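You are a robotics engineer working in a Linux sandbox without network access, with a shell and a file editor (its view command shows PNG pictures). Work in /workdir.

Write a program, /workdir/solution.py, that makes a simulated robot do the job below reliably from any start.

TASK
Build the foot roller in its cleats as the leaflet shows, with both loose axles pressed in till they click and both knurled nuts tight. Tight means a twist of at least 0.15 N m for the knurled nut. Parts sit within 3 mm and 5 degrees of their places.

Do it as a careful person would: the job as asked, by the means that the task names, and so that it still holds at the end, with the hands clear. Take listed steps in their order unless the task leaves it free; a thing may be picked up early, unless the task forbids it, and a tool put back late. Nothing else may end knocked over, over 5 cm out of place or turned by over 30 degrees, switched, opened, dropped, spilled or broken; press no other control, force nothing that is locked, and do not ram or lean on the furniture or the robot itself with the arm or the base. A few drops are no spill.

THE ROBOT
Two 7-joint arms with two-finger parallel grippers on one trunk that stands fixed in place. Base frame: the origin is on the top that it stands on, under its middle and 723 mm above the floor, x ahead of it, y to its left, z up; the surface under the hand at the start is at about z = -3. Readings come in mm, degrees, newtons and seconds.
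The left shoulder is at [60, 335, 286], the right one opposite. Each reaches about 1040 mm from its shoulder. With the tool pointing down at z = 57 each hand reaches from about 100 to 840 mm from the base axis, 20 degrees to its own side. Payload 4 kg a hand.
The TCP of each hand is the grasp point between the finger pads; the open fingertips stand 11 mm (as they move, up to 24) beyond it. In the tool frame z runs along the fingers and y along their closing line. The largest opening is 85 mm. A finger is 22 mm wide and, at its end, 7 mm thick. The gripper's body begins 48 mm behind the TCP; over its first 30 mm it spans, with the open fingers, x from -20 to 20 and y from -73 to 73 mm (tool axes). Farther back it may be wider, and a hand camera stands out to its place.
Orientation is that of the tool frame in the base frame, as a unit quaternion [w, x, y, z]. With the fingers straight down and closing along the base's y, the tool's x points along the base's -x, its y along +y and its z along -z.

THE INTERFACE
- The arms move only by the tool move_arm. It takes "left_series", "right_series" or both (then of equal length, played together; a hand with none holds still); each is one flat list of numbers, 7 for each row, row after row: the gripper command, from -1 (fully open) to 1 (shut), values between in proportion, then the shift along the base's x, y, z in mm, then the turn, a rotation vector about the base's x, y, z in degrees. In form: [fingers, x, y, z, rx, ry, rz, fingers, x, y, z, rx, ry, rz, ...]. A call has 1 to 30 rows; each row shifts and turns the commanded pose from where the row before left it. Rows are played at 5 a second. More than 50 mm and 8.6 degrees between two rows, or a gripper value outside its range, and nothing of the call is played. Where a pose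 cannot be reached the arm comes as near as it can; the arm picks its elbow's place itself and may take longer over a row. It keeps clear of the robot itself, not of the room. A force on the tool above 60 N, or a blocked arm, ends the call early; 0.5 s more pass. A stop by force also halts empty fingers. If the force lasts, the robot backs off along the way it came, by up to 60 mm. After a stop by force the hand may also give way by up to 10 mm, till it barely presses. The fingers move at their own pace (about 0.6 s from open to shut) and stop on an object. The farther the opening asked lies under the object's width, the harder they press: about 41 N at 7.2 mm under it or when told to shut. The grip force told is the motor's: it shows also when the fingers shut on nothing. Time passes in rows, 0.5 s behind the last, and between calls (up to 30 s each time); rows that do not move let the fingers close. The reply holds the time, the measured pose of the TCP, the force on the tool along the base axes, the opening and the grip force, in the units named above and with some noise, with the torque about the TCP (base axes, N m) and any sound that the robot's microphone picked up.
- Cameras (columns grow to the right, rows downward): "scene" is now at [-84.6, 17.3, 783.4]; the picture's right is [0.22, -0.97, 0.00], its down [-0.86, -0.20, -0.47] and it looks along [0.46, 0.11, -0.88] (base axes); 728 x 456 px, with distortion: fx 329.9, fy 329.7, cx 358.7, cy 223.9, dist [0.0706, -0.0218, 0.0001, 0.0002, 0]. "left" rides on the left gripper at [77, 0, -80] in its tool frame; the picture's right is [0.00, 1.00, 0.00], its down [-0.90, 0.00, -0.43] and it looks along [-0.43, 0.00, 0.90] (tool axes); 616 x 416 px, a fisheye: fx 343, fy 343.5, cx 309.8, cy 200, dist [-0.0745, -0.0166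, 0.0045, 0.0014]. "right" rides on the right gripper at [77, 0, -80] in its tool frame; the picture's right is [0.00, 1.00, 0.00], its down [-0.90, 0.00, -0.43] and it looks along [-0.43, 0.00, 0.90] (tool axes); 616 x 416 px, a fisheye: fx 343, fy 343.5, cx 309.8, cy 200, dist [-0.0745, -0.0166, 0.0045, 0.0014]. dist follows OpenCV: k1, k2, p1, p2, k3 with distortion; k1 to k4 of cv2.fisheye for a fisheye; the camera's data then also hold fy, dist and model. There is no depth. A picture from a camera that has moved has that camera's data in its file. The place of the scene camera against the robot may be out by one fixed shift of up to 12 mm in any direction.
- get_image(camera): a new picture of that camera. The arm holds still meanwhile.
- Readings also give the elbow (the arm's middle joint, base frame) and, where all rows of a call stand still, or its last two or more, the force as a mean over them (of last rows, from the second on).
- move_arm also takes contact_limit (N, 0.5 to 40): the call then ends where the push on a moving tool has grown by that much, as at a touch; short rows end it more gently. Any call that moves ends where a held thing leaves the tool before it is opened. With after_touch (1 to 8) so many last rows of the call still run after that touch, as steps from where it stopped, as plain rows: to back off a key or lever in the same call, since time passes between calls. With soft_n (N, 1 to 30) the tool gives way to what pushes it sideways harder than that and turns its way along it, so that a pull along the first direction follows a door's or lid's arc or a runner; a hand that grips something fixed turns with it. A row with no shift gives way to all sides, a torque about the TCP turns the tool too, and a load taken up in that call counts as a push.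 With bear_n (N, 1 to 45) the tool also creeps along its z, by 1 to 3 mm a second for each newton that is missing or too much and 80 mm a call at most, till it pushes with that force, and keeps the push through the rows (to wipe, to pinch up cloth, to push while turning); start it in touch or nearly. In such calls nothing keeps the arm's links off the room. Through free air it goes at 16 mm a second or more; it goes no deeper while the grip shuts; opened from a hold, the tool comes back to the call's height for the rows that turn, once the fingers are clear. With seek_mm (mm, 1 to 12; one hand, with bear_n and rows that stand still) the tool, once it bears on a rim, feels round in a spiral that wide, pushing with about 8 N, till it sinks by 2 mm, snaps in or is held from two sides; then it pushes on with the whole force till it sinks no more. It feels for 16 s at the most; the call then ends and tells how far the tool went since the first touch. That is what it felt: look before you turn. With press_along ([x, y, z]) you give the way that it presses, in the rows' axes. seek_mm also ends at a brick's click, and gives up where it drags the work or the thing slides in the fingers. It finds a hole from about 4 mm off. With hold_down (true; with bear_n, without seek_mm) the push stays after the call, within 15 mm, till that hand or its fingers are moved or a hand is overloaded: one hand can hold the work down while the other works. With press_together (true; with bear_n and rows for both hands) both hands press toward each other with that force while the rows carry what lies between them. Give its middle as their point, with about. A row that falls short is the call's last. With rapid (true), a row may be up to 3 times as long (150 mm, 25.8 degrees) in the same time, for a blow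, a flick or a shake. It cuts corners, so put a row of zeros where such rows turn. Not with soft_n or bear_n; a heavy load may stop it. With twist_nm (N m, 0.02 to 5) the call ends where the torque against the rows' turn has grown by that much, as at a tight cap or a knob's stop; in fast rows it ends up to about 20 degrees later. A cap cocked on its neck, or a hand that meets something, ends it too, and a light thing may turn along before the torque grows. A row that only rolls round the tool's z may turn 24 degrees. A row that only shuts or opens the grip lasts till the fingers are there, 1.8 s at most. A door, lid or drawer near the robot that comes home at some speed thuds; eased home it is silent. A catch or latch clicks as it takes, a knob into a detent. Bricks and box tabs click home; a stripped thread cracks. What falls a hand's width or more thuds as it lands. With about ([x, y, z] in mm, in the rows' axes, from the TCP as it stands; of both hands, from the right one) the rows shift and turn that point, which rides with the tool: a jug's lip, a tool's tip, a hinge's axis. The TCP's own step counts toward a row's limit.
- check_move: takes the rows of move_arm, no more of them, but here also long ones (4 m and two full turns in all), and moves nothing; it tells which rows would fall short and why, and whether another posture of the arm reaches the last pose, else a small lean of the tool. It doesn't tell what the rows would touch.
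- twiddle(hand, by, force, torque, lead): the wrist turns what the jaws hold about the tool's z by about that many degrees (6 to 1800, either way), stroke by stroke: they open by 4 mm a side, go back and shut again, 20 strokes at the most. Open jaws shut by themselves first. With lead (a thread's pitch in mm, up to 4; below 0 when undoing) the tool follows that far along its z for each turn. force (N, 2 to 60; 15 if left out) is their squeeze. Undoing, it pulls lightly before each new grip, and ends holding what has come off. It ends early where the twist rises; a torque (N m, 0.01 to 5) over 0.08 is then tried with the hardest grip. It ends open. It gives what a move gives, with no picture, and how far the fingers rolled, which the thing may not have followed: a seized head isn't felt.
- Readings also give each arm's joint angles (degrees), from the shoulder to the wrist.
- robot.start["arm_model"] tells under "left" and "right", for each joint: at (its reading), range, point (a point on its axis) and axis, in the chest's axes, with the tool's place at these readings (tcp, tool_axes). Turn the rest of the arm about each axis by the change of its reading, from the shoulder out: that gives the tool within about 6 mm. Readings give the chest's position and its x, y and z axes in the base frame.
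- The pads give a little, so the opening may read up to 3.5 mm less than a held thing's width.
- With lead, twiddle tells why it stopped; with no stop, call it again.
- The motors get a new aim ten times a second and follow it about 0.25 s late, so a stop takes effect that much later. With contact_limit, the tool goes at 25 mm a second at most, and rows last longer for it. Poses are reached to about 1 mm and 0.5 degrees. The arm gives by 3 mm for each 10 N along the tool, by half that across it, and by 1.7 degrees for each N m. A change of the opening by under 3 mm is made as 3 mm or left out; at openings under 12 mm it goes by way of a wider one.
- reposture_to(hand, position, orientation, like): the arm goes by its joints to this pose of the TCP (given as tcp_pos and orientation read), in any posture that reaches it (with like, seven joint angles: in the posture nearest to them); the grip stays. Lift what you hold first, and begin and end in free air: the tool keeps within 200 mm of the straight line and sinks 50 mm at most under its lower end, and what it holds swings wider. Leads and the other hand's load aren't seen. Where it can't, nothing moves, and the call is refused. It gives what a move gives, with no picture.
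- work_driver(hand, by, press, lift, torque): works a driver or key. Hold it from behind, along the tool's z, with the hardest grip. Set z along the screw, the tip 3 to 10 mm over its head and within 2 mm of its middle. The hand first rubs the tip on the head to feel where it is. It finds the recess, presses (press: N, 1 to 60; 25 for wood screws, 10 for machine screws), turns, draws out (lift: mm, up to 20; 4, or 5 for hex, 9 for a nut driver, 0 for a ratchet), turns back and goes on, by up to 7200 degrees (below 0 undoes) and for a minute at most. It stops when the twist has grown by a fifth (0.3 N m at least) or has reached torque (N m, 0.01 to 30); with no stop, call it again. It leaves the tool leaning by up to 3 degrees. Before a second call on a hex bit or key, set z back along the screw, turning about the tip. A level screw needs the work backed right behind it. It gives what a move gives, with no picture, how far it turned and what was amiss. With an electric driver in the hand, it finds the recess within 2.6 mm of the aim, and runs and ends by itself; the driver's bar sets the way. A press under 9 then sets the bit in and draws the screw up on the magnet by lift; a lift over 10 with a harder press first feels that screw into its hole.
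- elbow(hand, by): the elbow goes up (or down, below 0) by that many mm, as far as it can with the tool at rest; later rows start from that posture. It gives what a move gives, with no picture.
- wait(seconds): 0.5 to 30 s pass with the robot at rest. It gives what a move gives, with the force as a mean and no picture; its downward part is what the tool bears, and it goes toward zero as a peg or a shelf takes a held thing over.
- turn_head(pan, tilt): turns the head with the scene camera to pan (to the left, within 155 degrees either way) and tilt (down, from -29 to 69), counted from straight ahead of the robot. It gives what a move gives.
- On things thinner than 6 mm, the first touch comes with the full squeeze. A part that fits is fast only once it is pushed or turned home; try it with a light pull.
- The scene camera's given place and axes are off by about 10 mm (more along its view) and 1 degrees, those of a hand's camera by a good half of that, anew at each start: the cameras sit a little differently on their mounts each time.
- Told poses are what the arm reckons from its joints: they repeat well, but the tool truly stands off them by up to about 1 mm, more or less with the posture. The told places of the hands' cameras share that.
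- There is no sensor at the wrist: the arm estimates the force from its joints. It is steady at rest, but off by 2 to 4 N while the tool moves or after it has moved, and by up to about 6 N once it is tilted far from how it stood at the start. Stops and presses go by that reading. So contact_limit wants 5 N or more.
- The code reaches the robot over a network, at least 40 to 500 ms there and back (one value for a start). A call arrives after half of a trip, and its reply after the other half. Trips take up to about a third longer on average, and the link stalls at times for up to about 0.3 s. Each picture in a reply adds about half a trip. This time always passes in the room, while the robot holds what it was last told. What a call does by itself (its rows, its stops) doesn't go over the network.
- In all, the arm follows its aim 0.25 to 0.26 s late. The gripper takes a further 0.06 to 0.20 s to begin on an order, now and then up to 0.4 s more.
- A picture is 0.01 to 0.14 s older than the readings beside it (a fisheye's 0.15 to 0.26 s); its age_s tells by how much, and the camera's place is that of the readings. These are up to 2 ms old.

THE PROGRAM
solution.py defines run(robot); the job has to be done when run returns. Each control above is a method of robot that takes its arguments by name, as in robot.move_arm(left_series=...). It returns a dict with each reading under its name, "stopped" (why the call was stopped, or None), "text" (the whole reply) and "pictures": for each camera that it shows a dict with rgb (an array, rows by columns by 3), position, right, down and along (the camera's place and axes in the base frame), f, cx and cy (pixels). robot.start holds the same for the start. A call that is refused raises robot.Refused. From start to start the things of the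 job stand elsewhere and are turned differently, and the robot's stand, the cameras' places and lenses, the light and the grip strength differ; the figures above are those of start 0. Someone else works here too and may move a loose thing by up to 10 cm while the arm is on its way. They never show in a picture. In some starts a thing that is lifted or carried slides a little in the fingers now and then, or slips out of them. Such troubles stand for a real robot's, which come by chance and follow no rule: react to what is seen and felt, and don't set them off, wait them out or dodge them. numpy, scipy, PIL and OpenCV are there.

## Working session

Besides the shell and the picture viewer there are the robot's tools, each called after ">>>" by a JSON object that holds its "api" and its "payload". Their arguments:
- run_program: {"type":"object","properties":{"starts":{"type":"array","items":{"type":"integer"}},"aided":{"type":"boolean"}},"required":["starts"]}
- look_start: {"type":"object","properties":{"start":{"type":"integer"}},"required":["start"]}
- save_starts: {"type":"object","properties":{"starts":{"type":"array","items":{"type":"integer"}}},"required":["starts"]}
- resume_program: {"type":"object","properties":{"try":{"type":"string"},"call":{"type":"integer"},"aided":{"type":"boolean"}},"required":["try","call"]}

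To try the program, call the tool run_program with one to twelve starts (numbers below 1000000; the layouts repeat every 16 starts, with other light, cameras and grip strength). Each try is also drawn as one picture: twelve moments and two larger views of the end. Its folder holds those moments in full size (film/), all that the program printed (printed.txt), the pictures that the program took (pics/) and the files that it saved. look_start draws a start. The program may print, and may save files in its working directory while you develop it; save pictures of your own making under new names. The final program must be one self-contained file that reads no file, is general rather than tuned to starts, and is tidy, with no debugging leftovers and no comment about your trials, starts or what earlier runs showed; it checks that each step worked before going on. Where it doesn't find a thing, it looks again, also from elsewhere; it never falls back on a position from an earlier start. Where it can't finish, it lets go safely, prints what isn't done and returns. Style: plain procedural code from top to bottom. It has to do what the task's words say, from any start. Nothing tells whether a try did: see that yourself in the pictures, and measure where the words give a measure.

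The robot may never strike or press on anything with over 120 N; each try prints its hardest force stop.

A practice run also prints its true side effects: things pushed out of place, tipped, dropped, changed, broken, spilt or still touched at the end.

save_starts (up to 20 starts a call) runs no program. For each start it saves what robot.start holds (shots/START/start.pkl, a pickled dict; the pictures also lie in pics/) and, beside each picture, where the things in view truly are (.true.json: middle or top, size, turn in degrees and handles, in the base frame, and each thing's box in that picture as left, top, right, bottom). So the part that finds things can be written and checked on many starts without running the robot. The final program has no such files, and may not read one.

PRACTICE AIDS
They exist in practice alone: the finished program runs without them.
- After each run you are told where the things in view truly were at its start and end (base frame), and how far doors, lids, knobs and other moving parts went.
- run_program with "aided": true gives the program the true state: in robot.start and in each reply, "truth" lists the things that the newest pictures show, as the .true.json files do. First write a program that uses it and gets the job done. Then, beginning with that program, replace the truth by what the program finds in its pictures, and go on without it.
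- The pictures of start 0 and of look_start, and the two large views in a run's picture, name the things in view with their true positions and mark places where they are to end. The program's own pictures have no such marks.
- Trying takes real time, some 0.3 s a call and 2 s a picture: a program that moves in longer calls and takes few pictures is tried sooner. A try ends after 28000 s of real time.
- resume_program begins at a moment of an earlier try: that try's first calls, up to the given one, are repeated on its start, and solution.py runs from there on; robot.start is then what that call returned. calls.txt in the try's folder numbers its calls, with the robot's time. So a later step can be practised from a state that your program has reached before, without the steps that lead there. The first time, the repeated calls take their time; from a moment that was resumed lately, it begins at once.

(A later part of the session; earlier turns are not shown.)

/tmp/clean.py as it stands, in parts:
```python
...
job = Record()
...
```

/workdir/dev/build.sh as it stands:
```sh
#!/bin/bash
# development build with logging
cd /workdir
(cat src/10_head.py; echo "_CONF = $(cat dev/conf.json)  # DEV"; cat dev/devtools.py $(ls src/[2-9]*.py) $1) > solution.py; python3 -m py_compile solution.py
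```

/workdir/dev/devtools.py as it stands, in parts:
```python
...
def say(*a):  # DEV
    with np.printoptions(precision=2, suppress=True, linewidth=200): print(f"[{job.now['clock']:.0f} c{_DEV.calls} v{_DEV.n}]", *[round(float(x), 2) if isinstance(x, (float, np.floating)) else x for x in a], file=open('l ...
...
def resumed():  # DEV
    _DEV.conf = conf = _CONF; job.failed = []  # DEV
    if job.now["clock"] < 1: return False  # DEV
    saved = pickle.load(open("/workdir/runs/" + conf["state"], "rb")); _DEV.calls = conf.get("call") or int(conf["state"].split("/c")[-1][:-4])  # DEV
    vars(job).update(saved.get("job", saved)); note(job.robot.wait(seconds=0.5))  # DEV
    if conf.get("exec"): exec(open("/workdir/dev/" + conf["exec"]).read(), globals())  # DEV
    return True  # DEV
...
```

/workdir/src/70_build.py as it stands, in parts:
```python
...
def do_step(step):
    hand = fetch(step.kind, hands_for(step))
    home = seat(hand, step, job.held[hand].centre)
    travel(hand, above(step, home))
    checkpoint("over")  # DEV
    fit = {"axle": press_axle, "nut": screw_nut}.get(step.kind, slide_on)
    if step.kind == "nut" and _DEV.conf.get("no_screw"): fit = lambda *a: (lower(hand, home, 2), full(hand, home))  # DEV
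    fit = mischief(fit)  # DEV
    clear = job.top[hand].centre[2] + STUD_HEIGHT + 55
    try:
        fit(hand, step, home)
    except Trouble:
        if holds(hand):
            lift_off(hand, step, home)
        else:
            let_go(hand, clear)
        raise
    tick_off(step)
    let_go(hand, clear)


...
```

```bash
cd /workdir && python3 - <<'E'
s=open('dev/devtools.py').read()
s=s.replace('''    if job.now["clock"] < 1: return False  # DEV
''','''    if "choices" in conf: conf["mischief"] = conf["choices"][int(os.getcwd().split("start")[-1].split("/")[0]) % len(conf["choices"]) if "start" in os.getcwd() else int(job.now["pictures"]["scene"]["rgb"].sum()) % len(conf["choices"])]; say("CHOICE", os.getcwd(), conf["mischief"])  # DEV
    if job.now["clock"] < 1: return False  # DEV
''')
open('dev/devtools.py','w').write(s)
import json
C=[{"0":["drop",0,0],"2":["drop",0,0],"5":["aim",5,0],"10":["drop",0,0],"13":["aim",-6,0],"16":["drop",0,0],"17":["drop",0,0]},
{"1":["aim",5,0],"3":["drop",2,1],"8":["drop",0,0],"11":["drop",0,14],"15":["drop",0,0],"16":["aim",5,0],"18":["drop",0,8]},
{"1":["drop",0,8],"4":["drop",0,12],"7":["drop",6,0],"12":["drop",-8,4],"16":["drop",0,14]},
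{"2":["drop",8,6],"6":["drop",0,25],"9":["drop",3,0],"10":["drop",0,25],"14":["drop",5,5],"16":["drop",4,0]}]
json.dump({"no_screw":1,"choices":C},open('dev/conf.json','w'))
E
dev/build.sh
```

```text
(no output)
```

>>> {"api": "run_program", "payload": {"starts": [35,36,37,38,39,40,41,42], "aided": true}}

```text
start 35: the program ran to its end; ended at 1829 s after 945 calls; force stops 0; side effects: none; picture: runs/026_start35/film.png
truly, at the start (base frame, mm): fluted roller middle [253.0, 487.0, 4.0], turned 30.0 degrees; fluted roller middle [280.0, 350.0, 17.0], turned -94.0 degrees; fluted roller middle [407.0, 200.0, 17.0], turned -157.0 degrees; fluted roller middle [482.0, 468.0, 4.0], turned -104.0 degrees; fluted roller middle [350.0, 368.0, 17.0], turned 52.0 degrees; fluted roller middle [401.0, 284.0, 17.0], turned -71.0 degrees; fluted roller middle [402.0, 444.0, 17.0], turned -122.0 degrees; fluted roller middle [484.0, 277.0, 17.0], turned 90.0 degrees; grooved roller middle [208.0, -259.0, 21.0], turned 79.0 degrees; grooved roller middle [192.0, -77.0, 21.0], turned -51.0 degrees; grooved roller middle [116.0, -194.0, 7.0], turned 121.0 degrees; grooved roller middle [315.0, -179.0, 21.0], turned 4.0 degrees; grooved roller middle [190.0, 9.0, 21.0], turned 128.0 degrees; grooved roller middle [289.0, -346.0, 21.0], turned 143.0 degrees; drilled cheek middle [360.0, -13.0, 12.0], turned -28.0 degrees; wooden axle middle [429.0, -170.0, 69.0], turned -94.0 degrees
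truly, at the end (base frame, mm): fluted roller middle [290.0, 97.0, 109.0], turned 7.0 degrees; fluted roller middle [339.0, 94.0, 57.0], turned -94.0 degrees; fluted roller middle [290.0, 98.0, 83.0], turned 173.0 degrees; fluted roller middle [339.0, 94.0, 83.0], turned -67.0 degrees; fluted roller middle [338.0, 94.0, 109.0], turned 32.0 degrees; fluted roller middle [338.0, 93.0, 32.0], turned -80.0 degrees; fluted roller middle [290.0, 97.0, 57.0], turned -118.0 degrees; fluted roller middle [290.0, 98.0, 32.0], turned 102.0 degrees; grooved roller middle [388.0, 89.0, 70.0], turned 76.0 degrees; grooved roller middle [387.0, 90.0, 36.0], turned -46.0 degrees; grooved roller middle [240.0, 101.0, 36.0], turned -3.0 degrees; grooved roller middle [387.0, 90.0, 104.0], turned -143.0 degrees; grooved roller middle [240.0, 101.0, 70.0], turned 138.0 degrees; drilled cheek middle [315.0, 96.0, 129.0], turned -4.0 degrees; wooden axle middle [339.0, 94.0, 73.0], turned -65.0 degrees; knurled nut middle [388.0, 90.0, 153.0], turned 66.0 degrees
Mishap: let fall for a test
Mishap: the fluted is not where it was
Mishap: let fall for a test
Mishap: let fall for a test
Mishap: let fall for a test
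Mishap: let fall for a test
Mishap: the right hand was stopped (stopped in row 4 (right hand): the held thing left the tool; the commanded pose is now the measured one)
Mishap: let fall for a test
The foot roller is built.

start 36: the program ran to its end; ended at 1125 s after 646 calls; force stops 0; side effects: none; picture: runs/026_start36/film.png
truly, at the start (base frame, mm): fluted roller middle [381.0, 511.0, 3.0], turned 99.0 degrees; fluted roller middle [295.0, 384.0, 17.0], turned -98.0 degrees; fluted roller middle [219.0, 60.0, 17.0], turned 43.0 degrees; fluted roller middle [438.0, 434.0, 17.0], turned 102.0 degrees; fluted roller middle [481.0, 307.0, 17.0], turned -69.0 degrees; fluted roller middle [404.0, 308.0, 17.0], turned 53.0 degrees; fluted roller middle [469.0, 376.0, 17.0], turned 84.0 degrees; fluted roller middle [556.0, 426.0, 7.0], turned -98.0 degrees; grooved roller middle [216.0, -92.0, 21.0], turned 132.0 degrees; grooved roller middle [220.0, -295.0, 21.0], turned -17.0 degrees; grooved roller middle [141.0, -244.0, 21.0], turned -137.0 degrees; grooved roller middle [310.0, -14.0, 21.0], turned 51.0 degrees; grooved roller middle [428.0, -356.0, 8.0], turned -126.0 degrees; grooved roller middle [281.0, -335.0, 8.0], turned -80.0 degrees; drilled cheek middle [324.0, 229.0, 11.0], turned -8.0 degrees; wooden axle middle [404.0, -138.0, 68.0], turned -98.0 degrees
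truly, at the end (base frame, mm): fluted roller middle [292.0, 133.0, 85.0], turned 38.0 degrees; fluted roller middle [340.0, 126.0, 112.0], turned -99.0 degrees; fluted roller middle [344.0, 126.0, 37.0], turned 63.0 degrees; fluted roller middle [340.0, 126.0, 87.0], turned 99.0 degrees; fluted roller middle [342.0, 127.0, 62.0], turned -67.0 degrees; fluted roller middle [296.0, 133.0, 35.0], turned 60.0 degrees; fluted roller middle [293.0, 134.0, 60.0], turned 84.0 degrees; fluted roller middle [291.0, 134.0, 110.0], turned 13.0 degrees; grooved roller middle [247.0, 140.0, 37.0], turned 141.0 degrees; grooved roller middle [390.0, 119.0, 77.0], turned -13.0 degrees; grooved roller middle [244.0, 141.0, 104.0], turned -167.0 degrees; grooved roller middle [391.0, 119.0, 43.0], turned 25.0 degrees; grooved roller middle [389.0, 120.0, 110.0], turned -113.0 degrees; grooved roller middle [246.0, 141.0, 70.0], turned 6.0 degrees; drilled cheek middle [316.0, 131.0, 132.0], turned -8.0 degrees; wooden axle middle [342.0, 126.0, 77.0], turned -68.0 degrees
Mishap: let fall for a test
Mishap: let fall for a test
Mishap: let fall for a test
Mishap: let fall for a test
Mishap: let fall for a test
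The foot roller is built.

start 37: the program ran to its end; ended at 1718 s after 1011 calls; force stops 0; side effects: none; picture: runs/026_start37/film.png
truly, at the start (base frame, mm): fluted roller middle [358.0, 400.0, 24.0], turned 83.0 degrees; fluted roller middle [185.0, 553.0, 11.0], turned -15.0 degrees; fluted roller middle [396.0, 118.0, 24.0], turned -81.0 degrees; fluted roller middle [322.0, 554.0, 11.0], turned 130.0 degrees; fluted roller middle [481.0, 378.0, 24.0], turned -158.0 degrees; fluted roller middle [476.0, 479.0, 24.0], turned -137.0 degrees; fluted roller middle [461.0, 577.0, 11.0], turned -49.0 degrees; fluted roller middle [401.0, 520.0, 24.0], turned -21.0 degrees; grooved roller middle [349.0, 54.0, 28.0], turned 115.0 degrees; grooved roller middle [194.0, -66.0, 14.0], turned -100.0 degrees; grooved roller middle [188.0, 15.0, 15.0], turned -34.0 degrees; grooved roller middle [404.0, -97.0, 28.0], turned -168.0 degrees; grooved roller middle [456.0, -285.0, 15.0], turned 127.0 degrees; grooved roller middle [333.0, -283.0, 21.0], turned -46.0 degrees; drilled cheek middle [327.0, 277.0, 19.0], turned 3.0 degrees; wooden axle middle [474.0, -63.0, 75.0], turned -87.0 degrees
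truly, at the end (base frame, mm): fluted roller middle [308.0, 178.0, 39.0], turned 31.0 degrees; fluted roller middle [307.0, 179.0, 113.0], turned -44.0 degrees; fluted roller middle [356.0, 181.0, 39.0], turned -86.0 degrees; fluted roller middle [307.0, 178.0, 88.0], turned -141.0 degrees; fluted roller middle [356.0, 181.0, 63.0], turned -157.0 degrees; fluted roller middle [308.0, 178.0, 63.0], turned -141.0 degrees; fluted roller middle [356.0, 181.0, 113.0], turned 7.0 degrees; fluted roller middle [356.0, 181.0, 88.0], turned -27.0 degrees; grooved roller middle [403.0, 183.0, 43.0], turned 104.0 degrees; grooved roller middle [403.0, 183.0, 109.0], turned 99.0 degrees; grooved roller middle [259.0, 176.0, 43.0], turned -36.0 degrees; grooved roller middle [404.0, 184.0, 76.0], turned -168.0 degrees; grooved roller middle [260.0, 176.0, 76.0], turned -149.0 degrees; grooved roller middle [259.0, 176.0, 109.0], turned 129.0 degrees; drilled cheek middle [331.0, 180.0, 133.0], turned 3.0 degrees; wooden axle middle [356.0, 181.0, 79.0], turned -57.0 degrees
Mishap: the fluted is not where it was
Mishap: let fall for a test
Mishap: let fall for a test
Mishap: let fall for a test
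Mishap: let fall for a test
Mishap: the left arm was stopped (stopped (left hand): the held thing left the tool; the commanded pose is now the measured one)
Mishap: the left arm was stopped (stopped (left hand): the held thing left the tool; the commanded pose is now the measured one)
Mishap: no nut is to be had
Mishap: no nut is to be had
Mishap: no nut is to be had
Mishap: no nut is to be had
Mishap: no nut is to be had
Mishap: no nut is to be had
Mishap: no nut is to be had
Not done: still to be fitted: nut

start 38: the program ran to its end; ended at 586 s after 393 calls; force stops 0; side effects: none; picture: runs/026_start38/film.png
truly, at the start (base frame, mm): fluted roller middle [330.0, 572.0, 11.0], turned -119.0 degrees; fluted roller middle [469.0, 386.0, 24.0], turned 100.0 degrees; fluted roller middle [429.0, 452.0, 24.0], turned 53.0 degrees; fluted roller middle [416.0, 269.0, 24.0], turned -132.0 degrees; fluted roller middle [504.0, 555.0, 11.0], turned 126.0 degrees; fluted roller middle [337.0, 260.0, 24.0], turned -38.0 degrees; fluted roller middle [559.0, 510.0, 24.0], turned -136.0 degrees; fluted roller middle [517.0, 456.0, 24.0], turned -9.0 degrees; grooved roller middle [324.0, 25.0, 28.0], turned 159.0 degrees; grooved roller middle [231.0, -101.0, 28.0], turned 12.0 degrees; grooved roller middle [240.0, 12.0, 28.0], turned 104.0 degrees; grooved roller middle [380.0, -34.0, 28.0], turned -124.0 degrees; grooved roller middle [180.0, -268.0, 15.0], turned -24.0 degrees; grooved roller middle [388.0, -232.0, 28.0], turned 57.0 degrees; drilled cheek middle [306.0, 115.0, 19.0], turned 170.0 degrees; wooden axle middle [455.0, -80.0, 75.0], turned -99.0 degrees
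truly, at the end (base frame, mm): fluted roller middle [330.0, 572.0, 11.0], turned -119.0 degrees; fluted roller middle [469.0, 386.0, 24.0], turned 100.0 degrees; fluted roller middle [429.0, 452.0, 24.0], turned 53.0 degrees; fluted roller middle [416.0, 270.0, 24.0], turned -132.0 degrees; fluted roller middle [504.0, 555.0, 11.0], turned 126.0 degrees; fluted roller middle [337.0, 260.0, 24.0], turned -38.0 degrees; fluted roller middle [559.0, 510.0, 24.0], turned -136.0 degrees; fluted roller middle [517.0, 457.0, 24.0], turned -9.0 degrees; grooved roller middle [324.0, 26.0, 28.0], turned 159.0 degrees; grooved roller middle [231.0, -101.0, 28.0], turned 12.0 degrees; grooved roller middle [240.0, 12.0, 28.0], turned 104.0 degrees; grooved roller middle [380.0, -34.0, 28.0], turned -124.0 degrees; grooved roller middle [180.0, -268.0, 15.0], turned -24.0 degrees; grooved roller middle [388.0, -232.0, 28.0], turned 57.0 degrees; drilled cheek middle [306.0, 115.0, 19.0], turned 170.0 degrees; wooden axle middle [388.0, 183.0, 79.0], turned -69.0 degrees
Mishap: let fall for a test
Mishap: no axle is to be had
Mishap: no axle is to be had
Mishap: no axle is to be had
Mishap: no axle is to be had
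Mishap: no axle is to be had
Mishap: no axle is to be had
Mishap: no axle is to be had
Not done: still to be fitted: axle, fluted, fluted, fluted, fluted, fluted, fluted, fluted, fluted, grooved, grooved, grooved, grooved, grooved, grooved, cheek, nut, nut

start 39: the program ran to its end; ended at 1805 s after 1029 calls; force stops 0; side effects: none; picture: runs/026_start39/film.png
truly, at the start (base frame, mm): fluted roller middle [184.0, 470.0, 14.0], turned -177.0 degrees; fluted roller middle [327.0, 454.0, 10.0], turned 35.0 degrees; fluted roller middle [453.0, 362.0, 24.0], turned -88.0 degrees; fluted roller middle [318.0, 390.0, 24.0], turned -94.0 degrees; fluted roller middle [445.0, 234.0, 24.0], turned 35.0 degrees; fluted roller middle [337.0, 231.0, 24.0], turned 131.0 degrees; fluted roller middle [390.0, 402.0, 24.0], turned -24.0 degrees; fluted roller middle [444.0, 294.0, 24.0], turned -3.0 degrees; grooved roller middle [108.0, -193.0, 15.0], turned 108.0 degrees; grooved roller middle [175.0, -43.0, 28.0], turned 136.0 degrees; grooved roller middle [177.0, -223.0, 28.0], turned -59.0 degrees; grooved roller middle [235.0, -2.0, 28.0], turned -173.0 degrees; grooved roller middle [309.0, -307.0, 28.0], turned -171.0 degrees; grooved roller middle [268.0, -424.0, 14.0], turned -178.0 degrees; drilled cheek middle [285.0, 171.0, 19.0], turned -4.0 degrees; wooden axle middle [395.0, -195.0, 76.0], turned -94.0 degrees
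truly, at the end (base frame, mm): fluted roller middle [254.0, 73.0, 116.0], turned 80.0 degrees; fluted roller middle [254.0, 73.0, 91.0], turned 126.0 degrees; fluted roller middle [254.0, 73.0, 65.0], turned -87.0 degrees; fluted roller middle [303.0, 70.0, 65.0], turned -94.0 degrees; fluted roller middle [303.0, 70.0, 39.0], turned 29.0 degrees; fluted roller middle [303.0, 70.0, 116.0], turned -178.0 degrees; fluted roller middle [303.0, 70.0, 91.0], turned 37.0 degrees; fluted roller middle [253.0, 73.0, 39.0], turned -6.0 degrees; grooved roller middle [352.0, 67.0, 78.0], turned 105.0 degrees; grooved roller middle [353.0, 67.0, 43.0], turned 141.0 degrees; grooved roller middle [204.0, 76.0, 43.0], turned -60.0 degrees; grooved roller middle [352.0, 67.0, 112.0], turned 38.0 degrees; grooved roller middle [204.0, 77.0, 78.0], turned -172.0 degrees; grooved roller middle [204.0, 76.0, 112.0], turned -4.0 degrees; drilled cheek middle [282.0, 71.0, 164.0], turned -4.0 degrees; wooden axle middle [303.0, 70.0, 80.0], turned -79.0 degrees
Mishap: let fall for a test
Mishap: let fall for a test
Mishap: let fall for a test
Mishap: let fall for a test
Mishap: let fall for a test
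Mishap: let fall for a test
Mishap: no cheek is to be had
Mishap: no cheek is to be had
Mishap: no cheek is to be had
Mishap: no cheek is to be had
Mishap: no cheek is to be had
Mishap: no cheek is to be had
Mishap: no cheek is to be had
Not done: still to be fitted: cheek, nut, nut

start 40: the program ran to its end; ended at 1378 s after 721 calls; force stops 0; side effects: none; picture: runs/026_start40/film.png
truly, at the start (base frame, mm): fluted roller middle [367.0, 299.0, 17.0], turned 130.0 degrees; fluted roller middle [241.0, 249.0, 17.0], turned -81.0 degrees; fluted roller middle [407.0, -60.0, 17.0], turned -25.0 degrees; fluted roller middle [342.0, 362.0, 17.0], turned -55.0 degrees; fluted roller middle [242.0, 388.0, 3.0], turned -65.0 degrees; fluted roller middle [451.0, 263.0, 17.0], turned -174.0 degrees; fluted roller middle [482.0, 326.0, 3.0], turned 101.0 degrees; fluted roller middle [452.0, 208.0, 17.0], turned 34.0 degrees; grooved roller middle [231.0, -106.0, 21.0], turned 175.0 degrees; grooved roller middle [276.0, -181.0, 21.0], turned 58.0 degrees; grooved roller middle [290.0, -306.0, 21.0], turned -166.0 degrees; grooved roller middle [394.0, -240.0, 21.0], turned -6.0 degrees; grooved roller middle [355.0, -478.0, 7.0], turned -159.0 degrees; grooved roller middle [461.0, -398.0, 21.0], turned -73.0 degrees; drilled cheek middle [316.0, 108.0, 11.0], turned 9.0 degrees; wooden axle middle [501.0, -220.0, 68.0], turned -81.0 degrees
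truly, at the end (base frame, mm): grooved roller middle [416.0, 25.0, 43.0], turned -178.0 degrees; grooved roller middle [271.0, 0.0, 37.0], turned 54.0 degrees; grooved roller middle [270.0, 1.0, 71.0], turned -171.0 degrees; grooved roller middle [414.0, 24.0, 77.0], turned 7.0 degrees; drilled cheek middle [340.0, 12.0, 132.0], turned 10.0 degrees; wooden axle middle [366.0, 17.0, 78.0], turned -60.0 degrees; wooden axle middle [318.0, 9.0, 76.0], turned -81.0 degrees; knurled nut middle [392.0, 23.0, 155.0], turned 112.0 degrees; knurled nut middle [135.0, -24.0, 0.0], turned -37.0 degrees
Mishap: let fall for a test
Mishap: let fall for a test
Mishap: let fall for a test
Mishap: the left arm was stopped (stopped (left hand): the held thing left the tool; the commanded pose is now the measured one)
Mishap: let fall for a test
Mishap: let fall for a test
The foot roller is built.

start 41: the program ran to its end; ended at 2510 s after 1179 calls; force stops 0; side effects: none; picture: runs/026_start41/film.png
truly, at the start (base frame, mm): fluted roller middle [365.0, 433.0, 19.0], turned -102.0 degrees; fluted roller middle [450.0, 164.0, 19.0], turned -176.0 degrees; fluted roller middle [416.0, 228.0, 19.0], turned 162.0 degrees; fluted roller middle [460.0, 412.0, 19.0], turned 82.0 degrees; fluted roller middle [333.0, 165.0, 19.0], turned 168.0 degrees; fluted roller middle [488.0, 262.0, 19.0], turned 158.0 degrees; fluted roller middle [586.0, 320.0, 19.0], turned 162.0 degrees; fluted roller middle [594.0, 455.0, 9.0], turned 157.0 degrees; grooved roller middle [203.0, -157.0, 23.0], turned -106.0 degrees; grooved roller middle [197.0, -236.0, 23.0], turned -11.0 degrees; grooved roller middle [131.0, -115.0, 9.0], turned -116.0 degrees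; grooved roller middle [396.0, -428.0, 9.0], turned 174.0 degrees; grooved roller middle [284.0, -285.0, 23.0], turned -148.0 degrees; grooved roller middle [220.0, -374.0, 9.0], turned -9.0 degrees; drilled cheek middle [369.0, -53.0, 13.0], turned 177.0 degrees; wooden axle middle [424.0, -187.0, 73.0], turned -102.0 degrees
truly, at the end (base frame, mm): fluted roller middle [323.0, 106.0, 87.0], turned -101.0 degrees; fluted roller middle [373.0, 95.0, 34.0], turned 157.0 degrees; fluted roller middle [323.0, 106.0, 34.0], turned -144.0 degrees; fluted roller middle [373.0, 95.0, 87.0], turned 82.0 degrees; fluted roller middle [373.0, 95.0, 113.0], turned 159.0 degrees; fluted roller middle [373.0, 95.0, 61.0], turned 169.0 degrees; fluted roller middle [323.0, 105.0, 61.0], turned 171.0 degrees; fluted roller middle [322.0, 106.0, 113.0], turned -49.0 degrees; grooved roller middle [422.0, 83.0, 39.0], turned -107.0 degrees; grooved roller middle [422.0, 84.0, 74.0], turned 166.0 degrees; grooved roller middle [273.0, 116.0, 74.0], turned 126.0 degrees; grooved roller middle [273.0, 117.0, 109.0], turned -52.0 degrees; grooved roller middle [273.0, 117.0, 39.0], turned -153.0 degrees; grooved roller middle [423.0, 83.0, 109.0], turned 162.0 degrees; drilled cheek middle [347.0, 101.0, 135.0], turned 167.0 degrees; wooden axle middle [323.0, 106.0, 77.0], turned -103.0 degrees
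Mishap: no axle is to be had
Mishap: no axle is to be had
Mishap: let fall for a test
Mishap: let fall for a test
Mishap: let fall for a test
Mishap: let fall for a test
Mishap: let fall for a test
Mishap: no nut is to be had
Mishap: no nut is to be had
Mishap: no nut is to be had
Mishap: no nut is to be had
Mishap: no nut is to be had
Mishap: no nut is to be had
Mishap: no nut is to be had
Not done: still to be fitted: nut

start 42: the program ran to its end; ended at 687 s after 390 calls; force stops 0; side effects: none; picture: runs/026_start42/film.png
truly, at the start (base frame, mm): fluted roller middle [387.0, 468.0, 14.0], turned 159.0 degrees; fluted roller middle [440.0, 380.0, 24.0], turned -173.0 degrees; fluted roller middle [215.0, 124.0, 17.0], turned -128.0 degrees; fluted roller middle [486.0, 432.0, 10.0], turned -136.0 degrees; fluted roller middle [537.0, 233.0, 24.0], turned 12.0 degrees; fluted roller middle [303.0, -3.0, 24.0], turned 53.0 degrees; fluted roller middle [595.0, 329.0, 24.0], turned 179.0 degrees; fluted roller middle [461.0, 231.0, 24.0], turned -124.0 degrees; grooved roller middle [140.0, -84.0, 14.0], turned 78.0 degrees; grooved roller middle [215.0, -11.0, 28.0], turned -31.0 degrees; grooved roller middle [178.0, -224.0, 28.0], turned -134.0 degrees; grooved roller middle [312.0, -250.0, 28.0], turned 124.0 degrees; grooved roller middle [351.0, -400.0, 28.0], turned -73.0 degrees; grooved roller middle [291.0, -315.0, 28.0], turned -94.0 degrees; drilled cheek middle [370.0, 163.0, 18.0], turned -13.0 degrees; wooden axle middle [422.0, -226.0, 78.0], turned -103.0 degrees
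truly, at the end (base frame, mm): fluted roller middle [387.0, 468.0, 14.0], turned 159.0 degrees; fluted roller middle [440.0, 380.0, 24.0], turned -173.0 degrees; fluted roller middle [215.0, 124.0, 17.0], turned -128.0 degrees; fluted roller middle [486.0, 432.0, 10.0], turned -136.0 degrees; fluted roller middle [537.0, 233.0, 24.0], turned 12.0 degrees; fluted roller middle [303.0, -3.0, 24.0], turned 53.0 degrees; fluted roller middle [595.0, 329.0, 24.0], turned 179.0 degrees; fluted roller middle [461.0, 231.0, 24.0], turned -124.0 degrees; grooved roller middle [140.0, -84.0, 14.0], turned 78.0 degrees; grooved roller middle [215.0, -11.0, 28.0], turned -31.0 degrees; grooved roller middle [178.0, -224.0, 28.0], turned -134.0 degrees; grooved roller middle [312.0, -250.0, 28.0], turned 124.0 degrees; grooved roller middle [351.0, -400.0, 28.0], turned -73.0 degrees; grooved roller middle [291.0, -315.0, 28.0], turned -94.0 degrees; drilled cheek middle [370.0, 163.0, 18.0], turned -13.0 degrees; wooden axle middle [372.0, 57.0, 82.0], turned -103.0 degrees
Mishap: let fall for a test
Mishap: no axle is to be had
Mishap: no axle is to be had
Mishap: no axle is to be had
Mishap: no axle is to be had
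Mishap: no axle is to be had
Mishap: no axle is to be had
Mishap: no axle is to be had
Not done: still to be fitted: axle, fluted, fluted, fluted, fluted, fluted, fluted, fluted, fluted, grooved, grooved, grooved, grooved, grooved, grooved, cheek, nut, nut
```

```bash
cd /workdir && cat dev/conf.json && ls runs | tail -30 && wc -l src/*
```

```text
{"no_screw": 1, "choices": [{"0": ["drop", 0, 0], "2": ["drop", 0, 0], "5": ["aim", 5, 0], "10": ["drop", 0, 0], "13": ["aim", -6, 0], "16": ["drop", 0, 0], "17": ["drop", 0, 0]}, {"1": ["aim", 5, 0], "3": ["drop", 2, 1], "8": ["drop", 0, 0], "11": ["drop", 0, 14], "15": ["drop", 0, 0], "16": ["aim", 5, 0], "18": ["drop", 0, 8]}, {"1": ["drop", 0, 8], "4": ["drop", 0, 12], "7": ["drop", 6, 0], "12": ["drop", -8, 4], "16": ["drop", 0, 14]}, {"2": ["drop", 8, 6], "6": ["drop", 0, 25], "9": ["drop", 3, 0], "10": ["drop", 0, 25], "14": ["drop", 5, 5], "16": ["drop", 4, 0]}]}022_start26
022_start28
022_start29
022_start30
022_start31
022_start32
022_start33
022_start34
023_start29
024_start29
024_start60
024_start61
024_start62
024_start63
024_start64
024_start65
024_start66
024_start67
024_start68
024_start69
024_start70
025_start30
026_start35
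026_start36
026_start37
026_start38
026_start39
026_start40
026_start41
026_start42
  124 src/10_head.py
   77 src/20_pictures.py
  450 src/30_motion.py
   43 src/40_mat.py
   90 src/45_calib.py
  351 src/50_parts.py
  130 src/55_survey.py
  309 src/60_grasp.py
  306 src/70_build.py
 1880 total
```

```bash
cd /workdir && cat src/70_build.py
```

```text
# ------------------------------------------------------------------ fitting a part

def in_place(step):
    """The step's part, in its place."""
    height = step.level + (SIZES[step.kind][-1] + SIZES["cheek"][2]) / 2
    part = make_part(step.kind, from_frame(job.base, np.array([step.place, 0, height]) * job.scale))
    part.axes = job.base.axes
    return part


def seat(hand, step, offset):
    """The tool's pose when the step's part, held at this offset, is in its place as this arm has it.

    The fingers close across the row of axles. For a nut the wrist is wound back, and the
    pose's "stroke" tells how far it has room to roll from there.
    """
    top = job.top[hand]
    middle = from_frame(top, np.array([step.place, 0, step.level + SIZES[step.kind][-1] / 2]) * job.scale)
    yaws = [heading(top.axes[:, 0]) + 180]
    if step.kind == "nut":
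        tried = heading(middle - shoulder(hand)) + 180 + np.linspace(STROKE, -STROKE, 25) / 2
        free = [reaches(hand, Record(centre=middle + offset[2] * UP, axes=tool_axes(yaw))) for yaw in tried]
        yaws = tried[largest_patch(np.array(free))] if any(free) else yaws
    axes = tool_axes(yaws[0])
    return Record(centre=middle - axes @ offset, axes=axes, stroke=yaws[0] - yaws[-1])


def lead_in(step):
    """How far above its place the step's part is when it first can meet the work."""
    return (HOLE_DEPTH if step.kind == "axle" else STUD_HEIGHT - step.level) * job.scale


def above(step, home):
    """The pose from which the step's part is lowered onto the work."""
    return shifted(home, (lead_in(step) + 16) * UP)


def lift_off(hand, step, home):
    """Draws the held part straight up off the work, and holds it above the pose home."""
    go(hand, at_height(job.aim[hand], above(step, home).centre[2]))
    go(hand, above(step, home))


def hands_for(step):
    """The hands that can fit the step's part."""
    hands = []
    for hand in SIDE:
        home = seat(hand, step, top_offset(make_part(step.kind, job.base.centre)))
        poses = [shifted(home, up * UP) for up in (max(lead_in(step) - 90, 0), lead_in(step) + 30)]
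        if all(reaches(hand, pose) for pose in poses) and (step.kind != "nut" or home.stroke > 130):
            hands.append(hand)
    return hands


def clicked():
    return "snap" in job.heard or "click" in job.heard


def press_axle(hand, step, home):
    """Presses the axle into its hole till it clicks. If it does not, the hand feels round for the hole."""
    job.heard = ""
    for reach in (0, 5, 10):
        lower(hand, shifted(home, 2 * UP), 3)
        full(hand, home)  # DEV
        if reach:
            seek(hand, 45, reach)
            full(hand, home)  # DEV
        if not clicked():
            press(hand, 45, 10)
            full(hand, home)  # DEV
        if clicked():
            return
        lift_off(hand, step, home)
    raise Trouble("the axle did not click in")


def slide_on(hand, step, home):
    """Slides a roller or the cheek down the axles, to its place or till the palm is near their ends.

    A part that lands on an axle's end has shifted in the fingers, and is offered again a little aside.
    """
    end = (AXLE_HEIGHT if step.kind == "fluted" else STUD_HEIGHT) * job.scale
    lowest = max(job.top[hand].centre[2] + end - PALM + 5, home.centre[2] - 5)
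    threaded = home.centre[2] + end - step.level * job.scale - 6
    for aside in ((0, 0), (3, 0), (-3, 0), (6, 0), (-6, 0), (0, 3), (0, -3), (9, 0), (-9, 0)):
        goal = shifted(home, home.axes[:, :2] @ aside)
        if any(aside):
            lift_off(hand, step, goal)
        lower(hand, at_height(goal, lowest))
        full(hand, home)  # DEV
        if tool(hand).centre[2] < threaded:
            return
    raise Trouble(f"the {step.kind} does not go down")


def roll(hand, angle, sink=0.0, **options):
    """Rolls the hand clockwise while it sinks by so much. Returns how far it got."""
    start, count = job.aim[hand], int(abs(angle) / 24.01) + 1
    way = np.array([0, 0, -sink, 0, 0, -angle])
    if play(hand, [way / count] * count, **options):
        job.aim[hand] = tool(hand)
        rolled = heading(start.axes[:, 0]) - heading(tool(hand).axes[:, 0])
        return angle / 2 + wrap(rolled - angle / 2)
    job.aim[hand] = turned(shifted(start, way[:3]), -angle)
    return angle


def twist(hand):
    return job.now[hand + "_torque"][2]


def tighten(hand, opening):
    """Twists the nut on by small steps with the hardest grip, then opens. Returns the twist that it bore.

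    The steps also make good what the hand has undone as it swung back from a stop.
    """
    set_fingers(hand, 0)
    twists = [twist(hand)]
    while len(twists) < 28 and twists[-1] - min(twists) < 3 * TIGHT:
        roll(hand, 1)
        twists.append(twist(hand))
    set_fingers(hand, opening)
    say("      twists", np.round(100 * np.array(twists)).astype(int), "idle", twist(hand), "borne", max(twists) - twist(hand))  # DEV
    return max(twists) - twist(hand)


def screw_nut(hand, step, home):
    """Runs the nut down its stud, stroke by stroke with a grip of about 40 N, and tightens it.

    A nut that binds within its first turns is cocked: that stroke is undone. It runs stiffly
    before it is home, so at first twice the twist is asked for. A nut that has met its stud is
    never lifted again, since the work might come with it.
    """
    height = min(lower(hand, home, 2), lead_in(step))
    full(hand, home)  # DEV
    knurls, squeeze = width(hand), np.clip(290 / job.now[hand + "_finger_force"], 3.5, 9)
    lead = home.stroke / 360 * THREAD_PITCH
    advance, enough = 0.0, 2 * TIGHT
    for stroke in range(int(20 / lead)):
        angle = roll(hand, home.stroke, lead + (0.3 if stroke else 1.3), twist_nm=0.55)
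        say("   stroke", angle, advance, "real", round(time.time() - _DEV.t)); full(hand, home)  # DEV
        binds = angle != home.stroke
        if binds and advance < 2:
            roll(hand, -angle)
            continue
        advance += angle / 360 * THREAD_PITCH
        if binds or advance > height + 0.7:
            if tighten(hand, knurls + 11) > enough:
                return
            enough = max(enough - 0.06, TIGHT)
        else:
            set_fingers(hand, knurls + 11)
        roll(hand, -angle)
        move(hand, shifted(home, max(height - advance, 0) * UP))
        if set_fingers(hand, knurls - squeeze) < knurls - 2.5 and job.now[hand + "_finger_force"] < 4:
            job.held[hand] = None
            raise Trouble("the nut has fallen off its stud")
    set_fingers(hand, knurls + 11)
    job.faults.append("a nut is not tight")


def tick_off(step):
    job.fixed.append(in_place(step))
    job.steps.remove(step)


def do_step(step):
    hand = fetch(step.kind, hands_for(step))
    home = seat(hand, step, job.held[hand].centre)
    travel(hand, above(step, home))
    checkpoint("over")  # DEV
    fit = {"axle": press_axle, "nut": screw_nut}.get(step.kind, slide_on)
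    if step.kind == "nut" and _DEV.conf.get("no_screw"): fit = lambda *a: (lower(hand, home, 2), full(hand, home))  # DEV
    fit = mischief(fit)  # DEV
    clear = job.top[hand].centre[2] + STUD_HEIGHT + 55
    try:
        fit(hand, step, home)
    except Trouble:
        if holds(hand):
            lift_off(hand, step, home)
        else:
            let_go(hand, clear)
        raise
    tick_off(step)
    let_go(hand, clear)


# ------------------------------------------------------------------ after a mishap

def put_back(hand):
    """Sets what the hand holds down where it came from or, if there is no way there, on a free spot."""
    if not holds(hand):
        job.held[hand] = None
        return
    source = job.held[hand].source
    lie = 90 if tilt_of(source.part) > 45 else 0
    for release in chain([source], islice(landings(source, free_spots(source.part, lie), lie), 0, 60, 5)):
        if holds(hand) and gets_to(hand, release.over):
            return set_down(release)
    raise Trouble(f"the {source.part.kind} could not be put back")


def is_there(part):
    """Whether a look from the side, with nothing else in line, shows this part on the work."""
    poses = []
    for far, pitch in ((220, 25), (220, 10), (290, 25), (290, 10)):
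        for yaw in job.mat.yaw + np.array([90, -90, 70, -70, 110, -110]):
            sight = about_z(yaw) @ about_y(27)[:, 0]
            if clear_of(job.parts + job.sockets, part.centre + np.outer(range(-far, 400, 10), sight), 15).all():
                poses.append(camera_pose(part.centre - far * sight, yaw, pitch))
    for hand in sorted(SIDE, key=job.parked.get):
        _DEV.tag = "side " + part.kind  # DEV
        view = look_from(hand, poses)
        if view is not None:
            probes = part.centre + 6 * UP + np.outer([-0.65, 0.65], part.half[-2] * view.axes[:, 0])
            say("   side", part.kind, sample(view.warmth, project(view, probes)), project(view, probes).ravel())  # DEV
            return (sample(view.warmth, project(view, probes)) > 0.2).all()
    return False


def look_on_work():
    """Finds out whether a missing part has fallen into its place.

    A roller or the cheek is then done with; an axle or a nut is taken from there again.
    """
    kind = job.steps[0].kind
    steps = [step for step in job.steps if step.kind == kind]
    if count_of(kind, job.parts) < len(steps):
        step = next((step for step in steps[:2] if is_there(in_place(step))), None)
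        if step is not None and kind in ONE_WAY_UP:
            job.parts.append(make_part(kind, in_place(step).centre + LOOSE_HEIGHT[kind] * UP))
        elif step is not None:
            tick_off(step)


def recover(attempt):
    """After a mishap: puts back what is still held, and looks for all loose parts again."""
    for hand in SIDE:
        put_back(hand)
    survey((0, 50, -50)[attempt % 3])
    look_on_work()


def leaflet_steps():
    """What goes where, in the leaflet's order; levels count from the base cheek's top."""
    inner, outer = ROW[[2, 1]], ROW[[3, 0]]
    stack = 4 * SIZES["fluted"][1]
    plan = [("axle", place, -HOLE_DEPTH) for place in inner]
    plan += [("fluted", place, layer * stack / 4) for layer in range(4) for place in inner]
    plan += [("grooved", place, layer * stack / 3) for layer in range(3) for place in outer]
    plan += [("cheek", 0, stack)] + [("nut", place, stack + SIZES["cheek"][2]) for place in outer]
    return [Record(kind=kind, place=place, level=level) for kind, place, level in plan]


def build():
    """Works through the steps. After a mishap it looks round again and takes the step anew."""
    while job.steps:
        checkpoint("step")  # DEV
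        job.failed = []
        for attempt in range(ATTEMPTS):
            try:
                if attempt:
                    recover(attempt - 1)
                do_step(job.steps[0])
                break
            except (Trouble, job.robot.Refused) as trouble:
                print(f"Mishap: {trouble}")
                say("TROUBLE", trouble)  # DEV
                checkpoint("trouble")  # DEV
                if attempt == ATTEMPTS - 1 or not job.steps:
                    return


def withdraw():
    """Puts back what is still held, and takes both hands away from the work."""
    for hand in sorted(SIDE, key=job.parked.get):
        for action in (put_back, park):
            try:
                action(hand)
            except (Trouble, job.robot.Refused) as trouble:
                print(f"Mishap: {trouble}")


def run(robot):
    vars(job).clear()
    robot = Counted(robot)  # DEV
    job.robot, job.now = robot, robot.start
    job.aim = {hand: tool(hand) for hand in SIDE}
    job.opening = dict.fromkeys(SIDE, FULL_OPENING)
    job.held, job.parked = dict.fromkeys(SIDE), dict.fromkeys(SIDE, False)
    job.mount, job.top, job.parts, job.sockets, job.faults = {}, {}, [], [], []
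    job.steps, job.heard, job.red_limit = leaflet_steps(), "", 0.04
    if resumed(): return build(), withdraw(), say("DONE", len(job.steps), "left")  # DEV
    try:
        learn_workplace()
    except (Trouble, robot.Refused) as trouble:
        print(f"Nothing is built: {trouble}")
        return
    build()
    withdraw()
    say("DONE", len(job.steps), "left, real", round(time.time() - _DEV.t))  # DEV
    if job.steps:
        job.faults.append("still to be fitted: " + ", ".join(step.kind for step in job.steps))
    print("Not done: " + "; ".join(job.faults) if job.faults else "The foot roller is built.")
```

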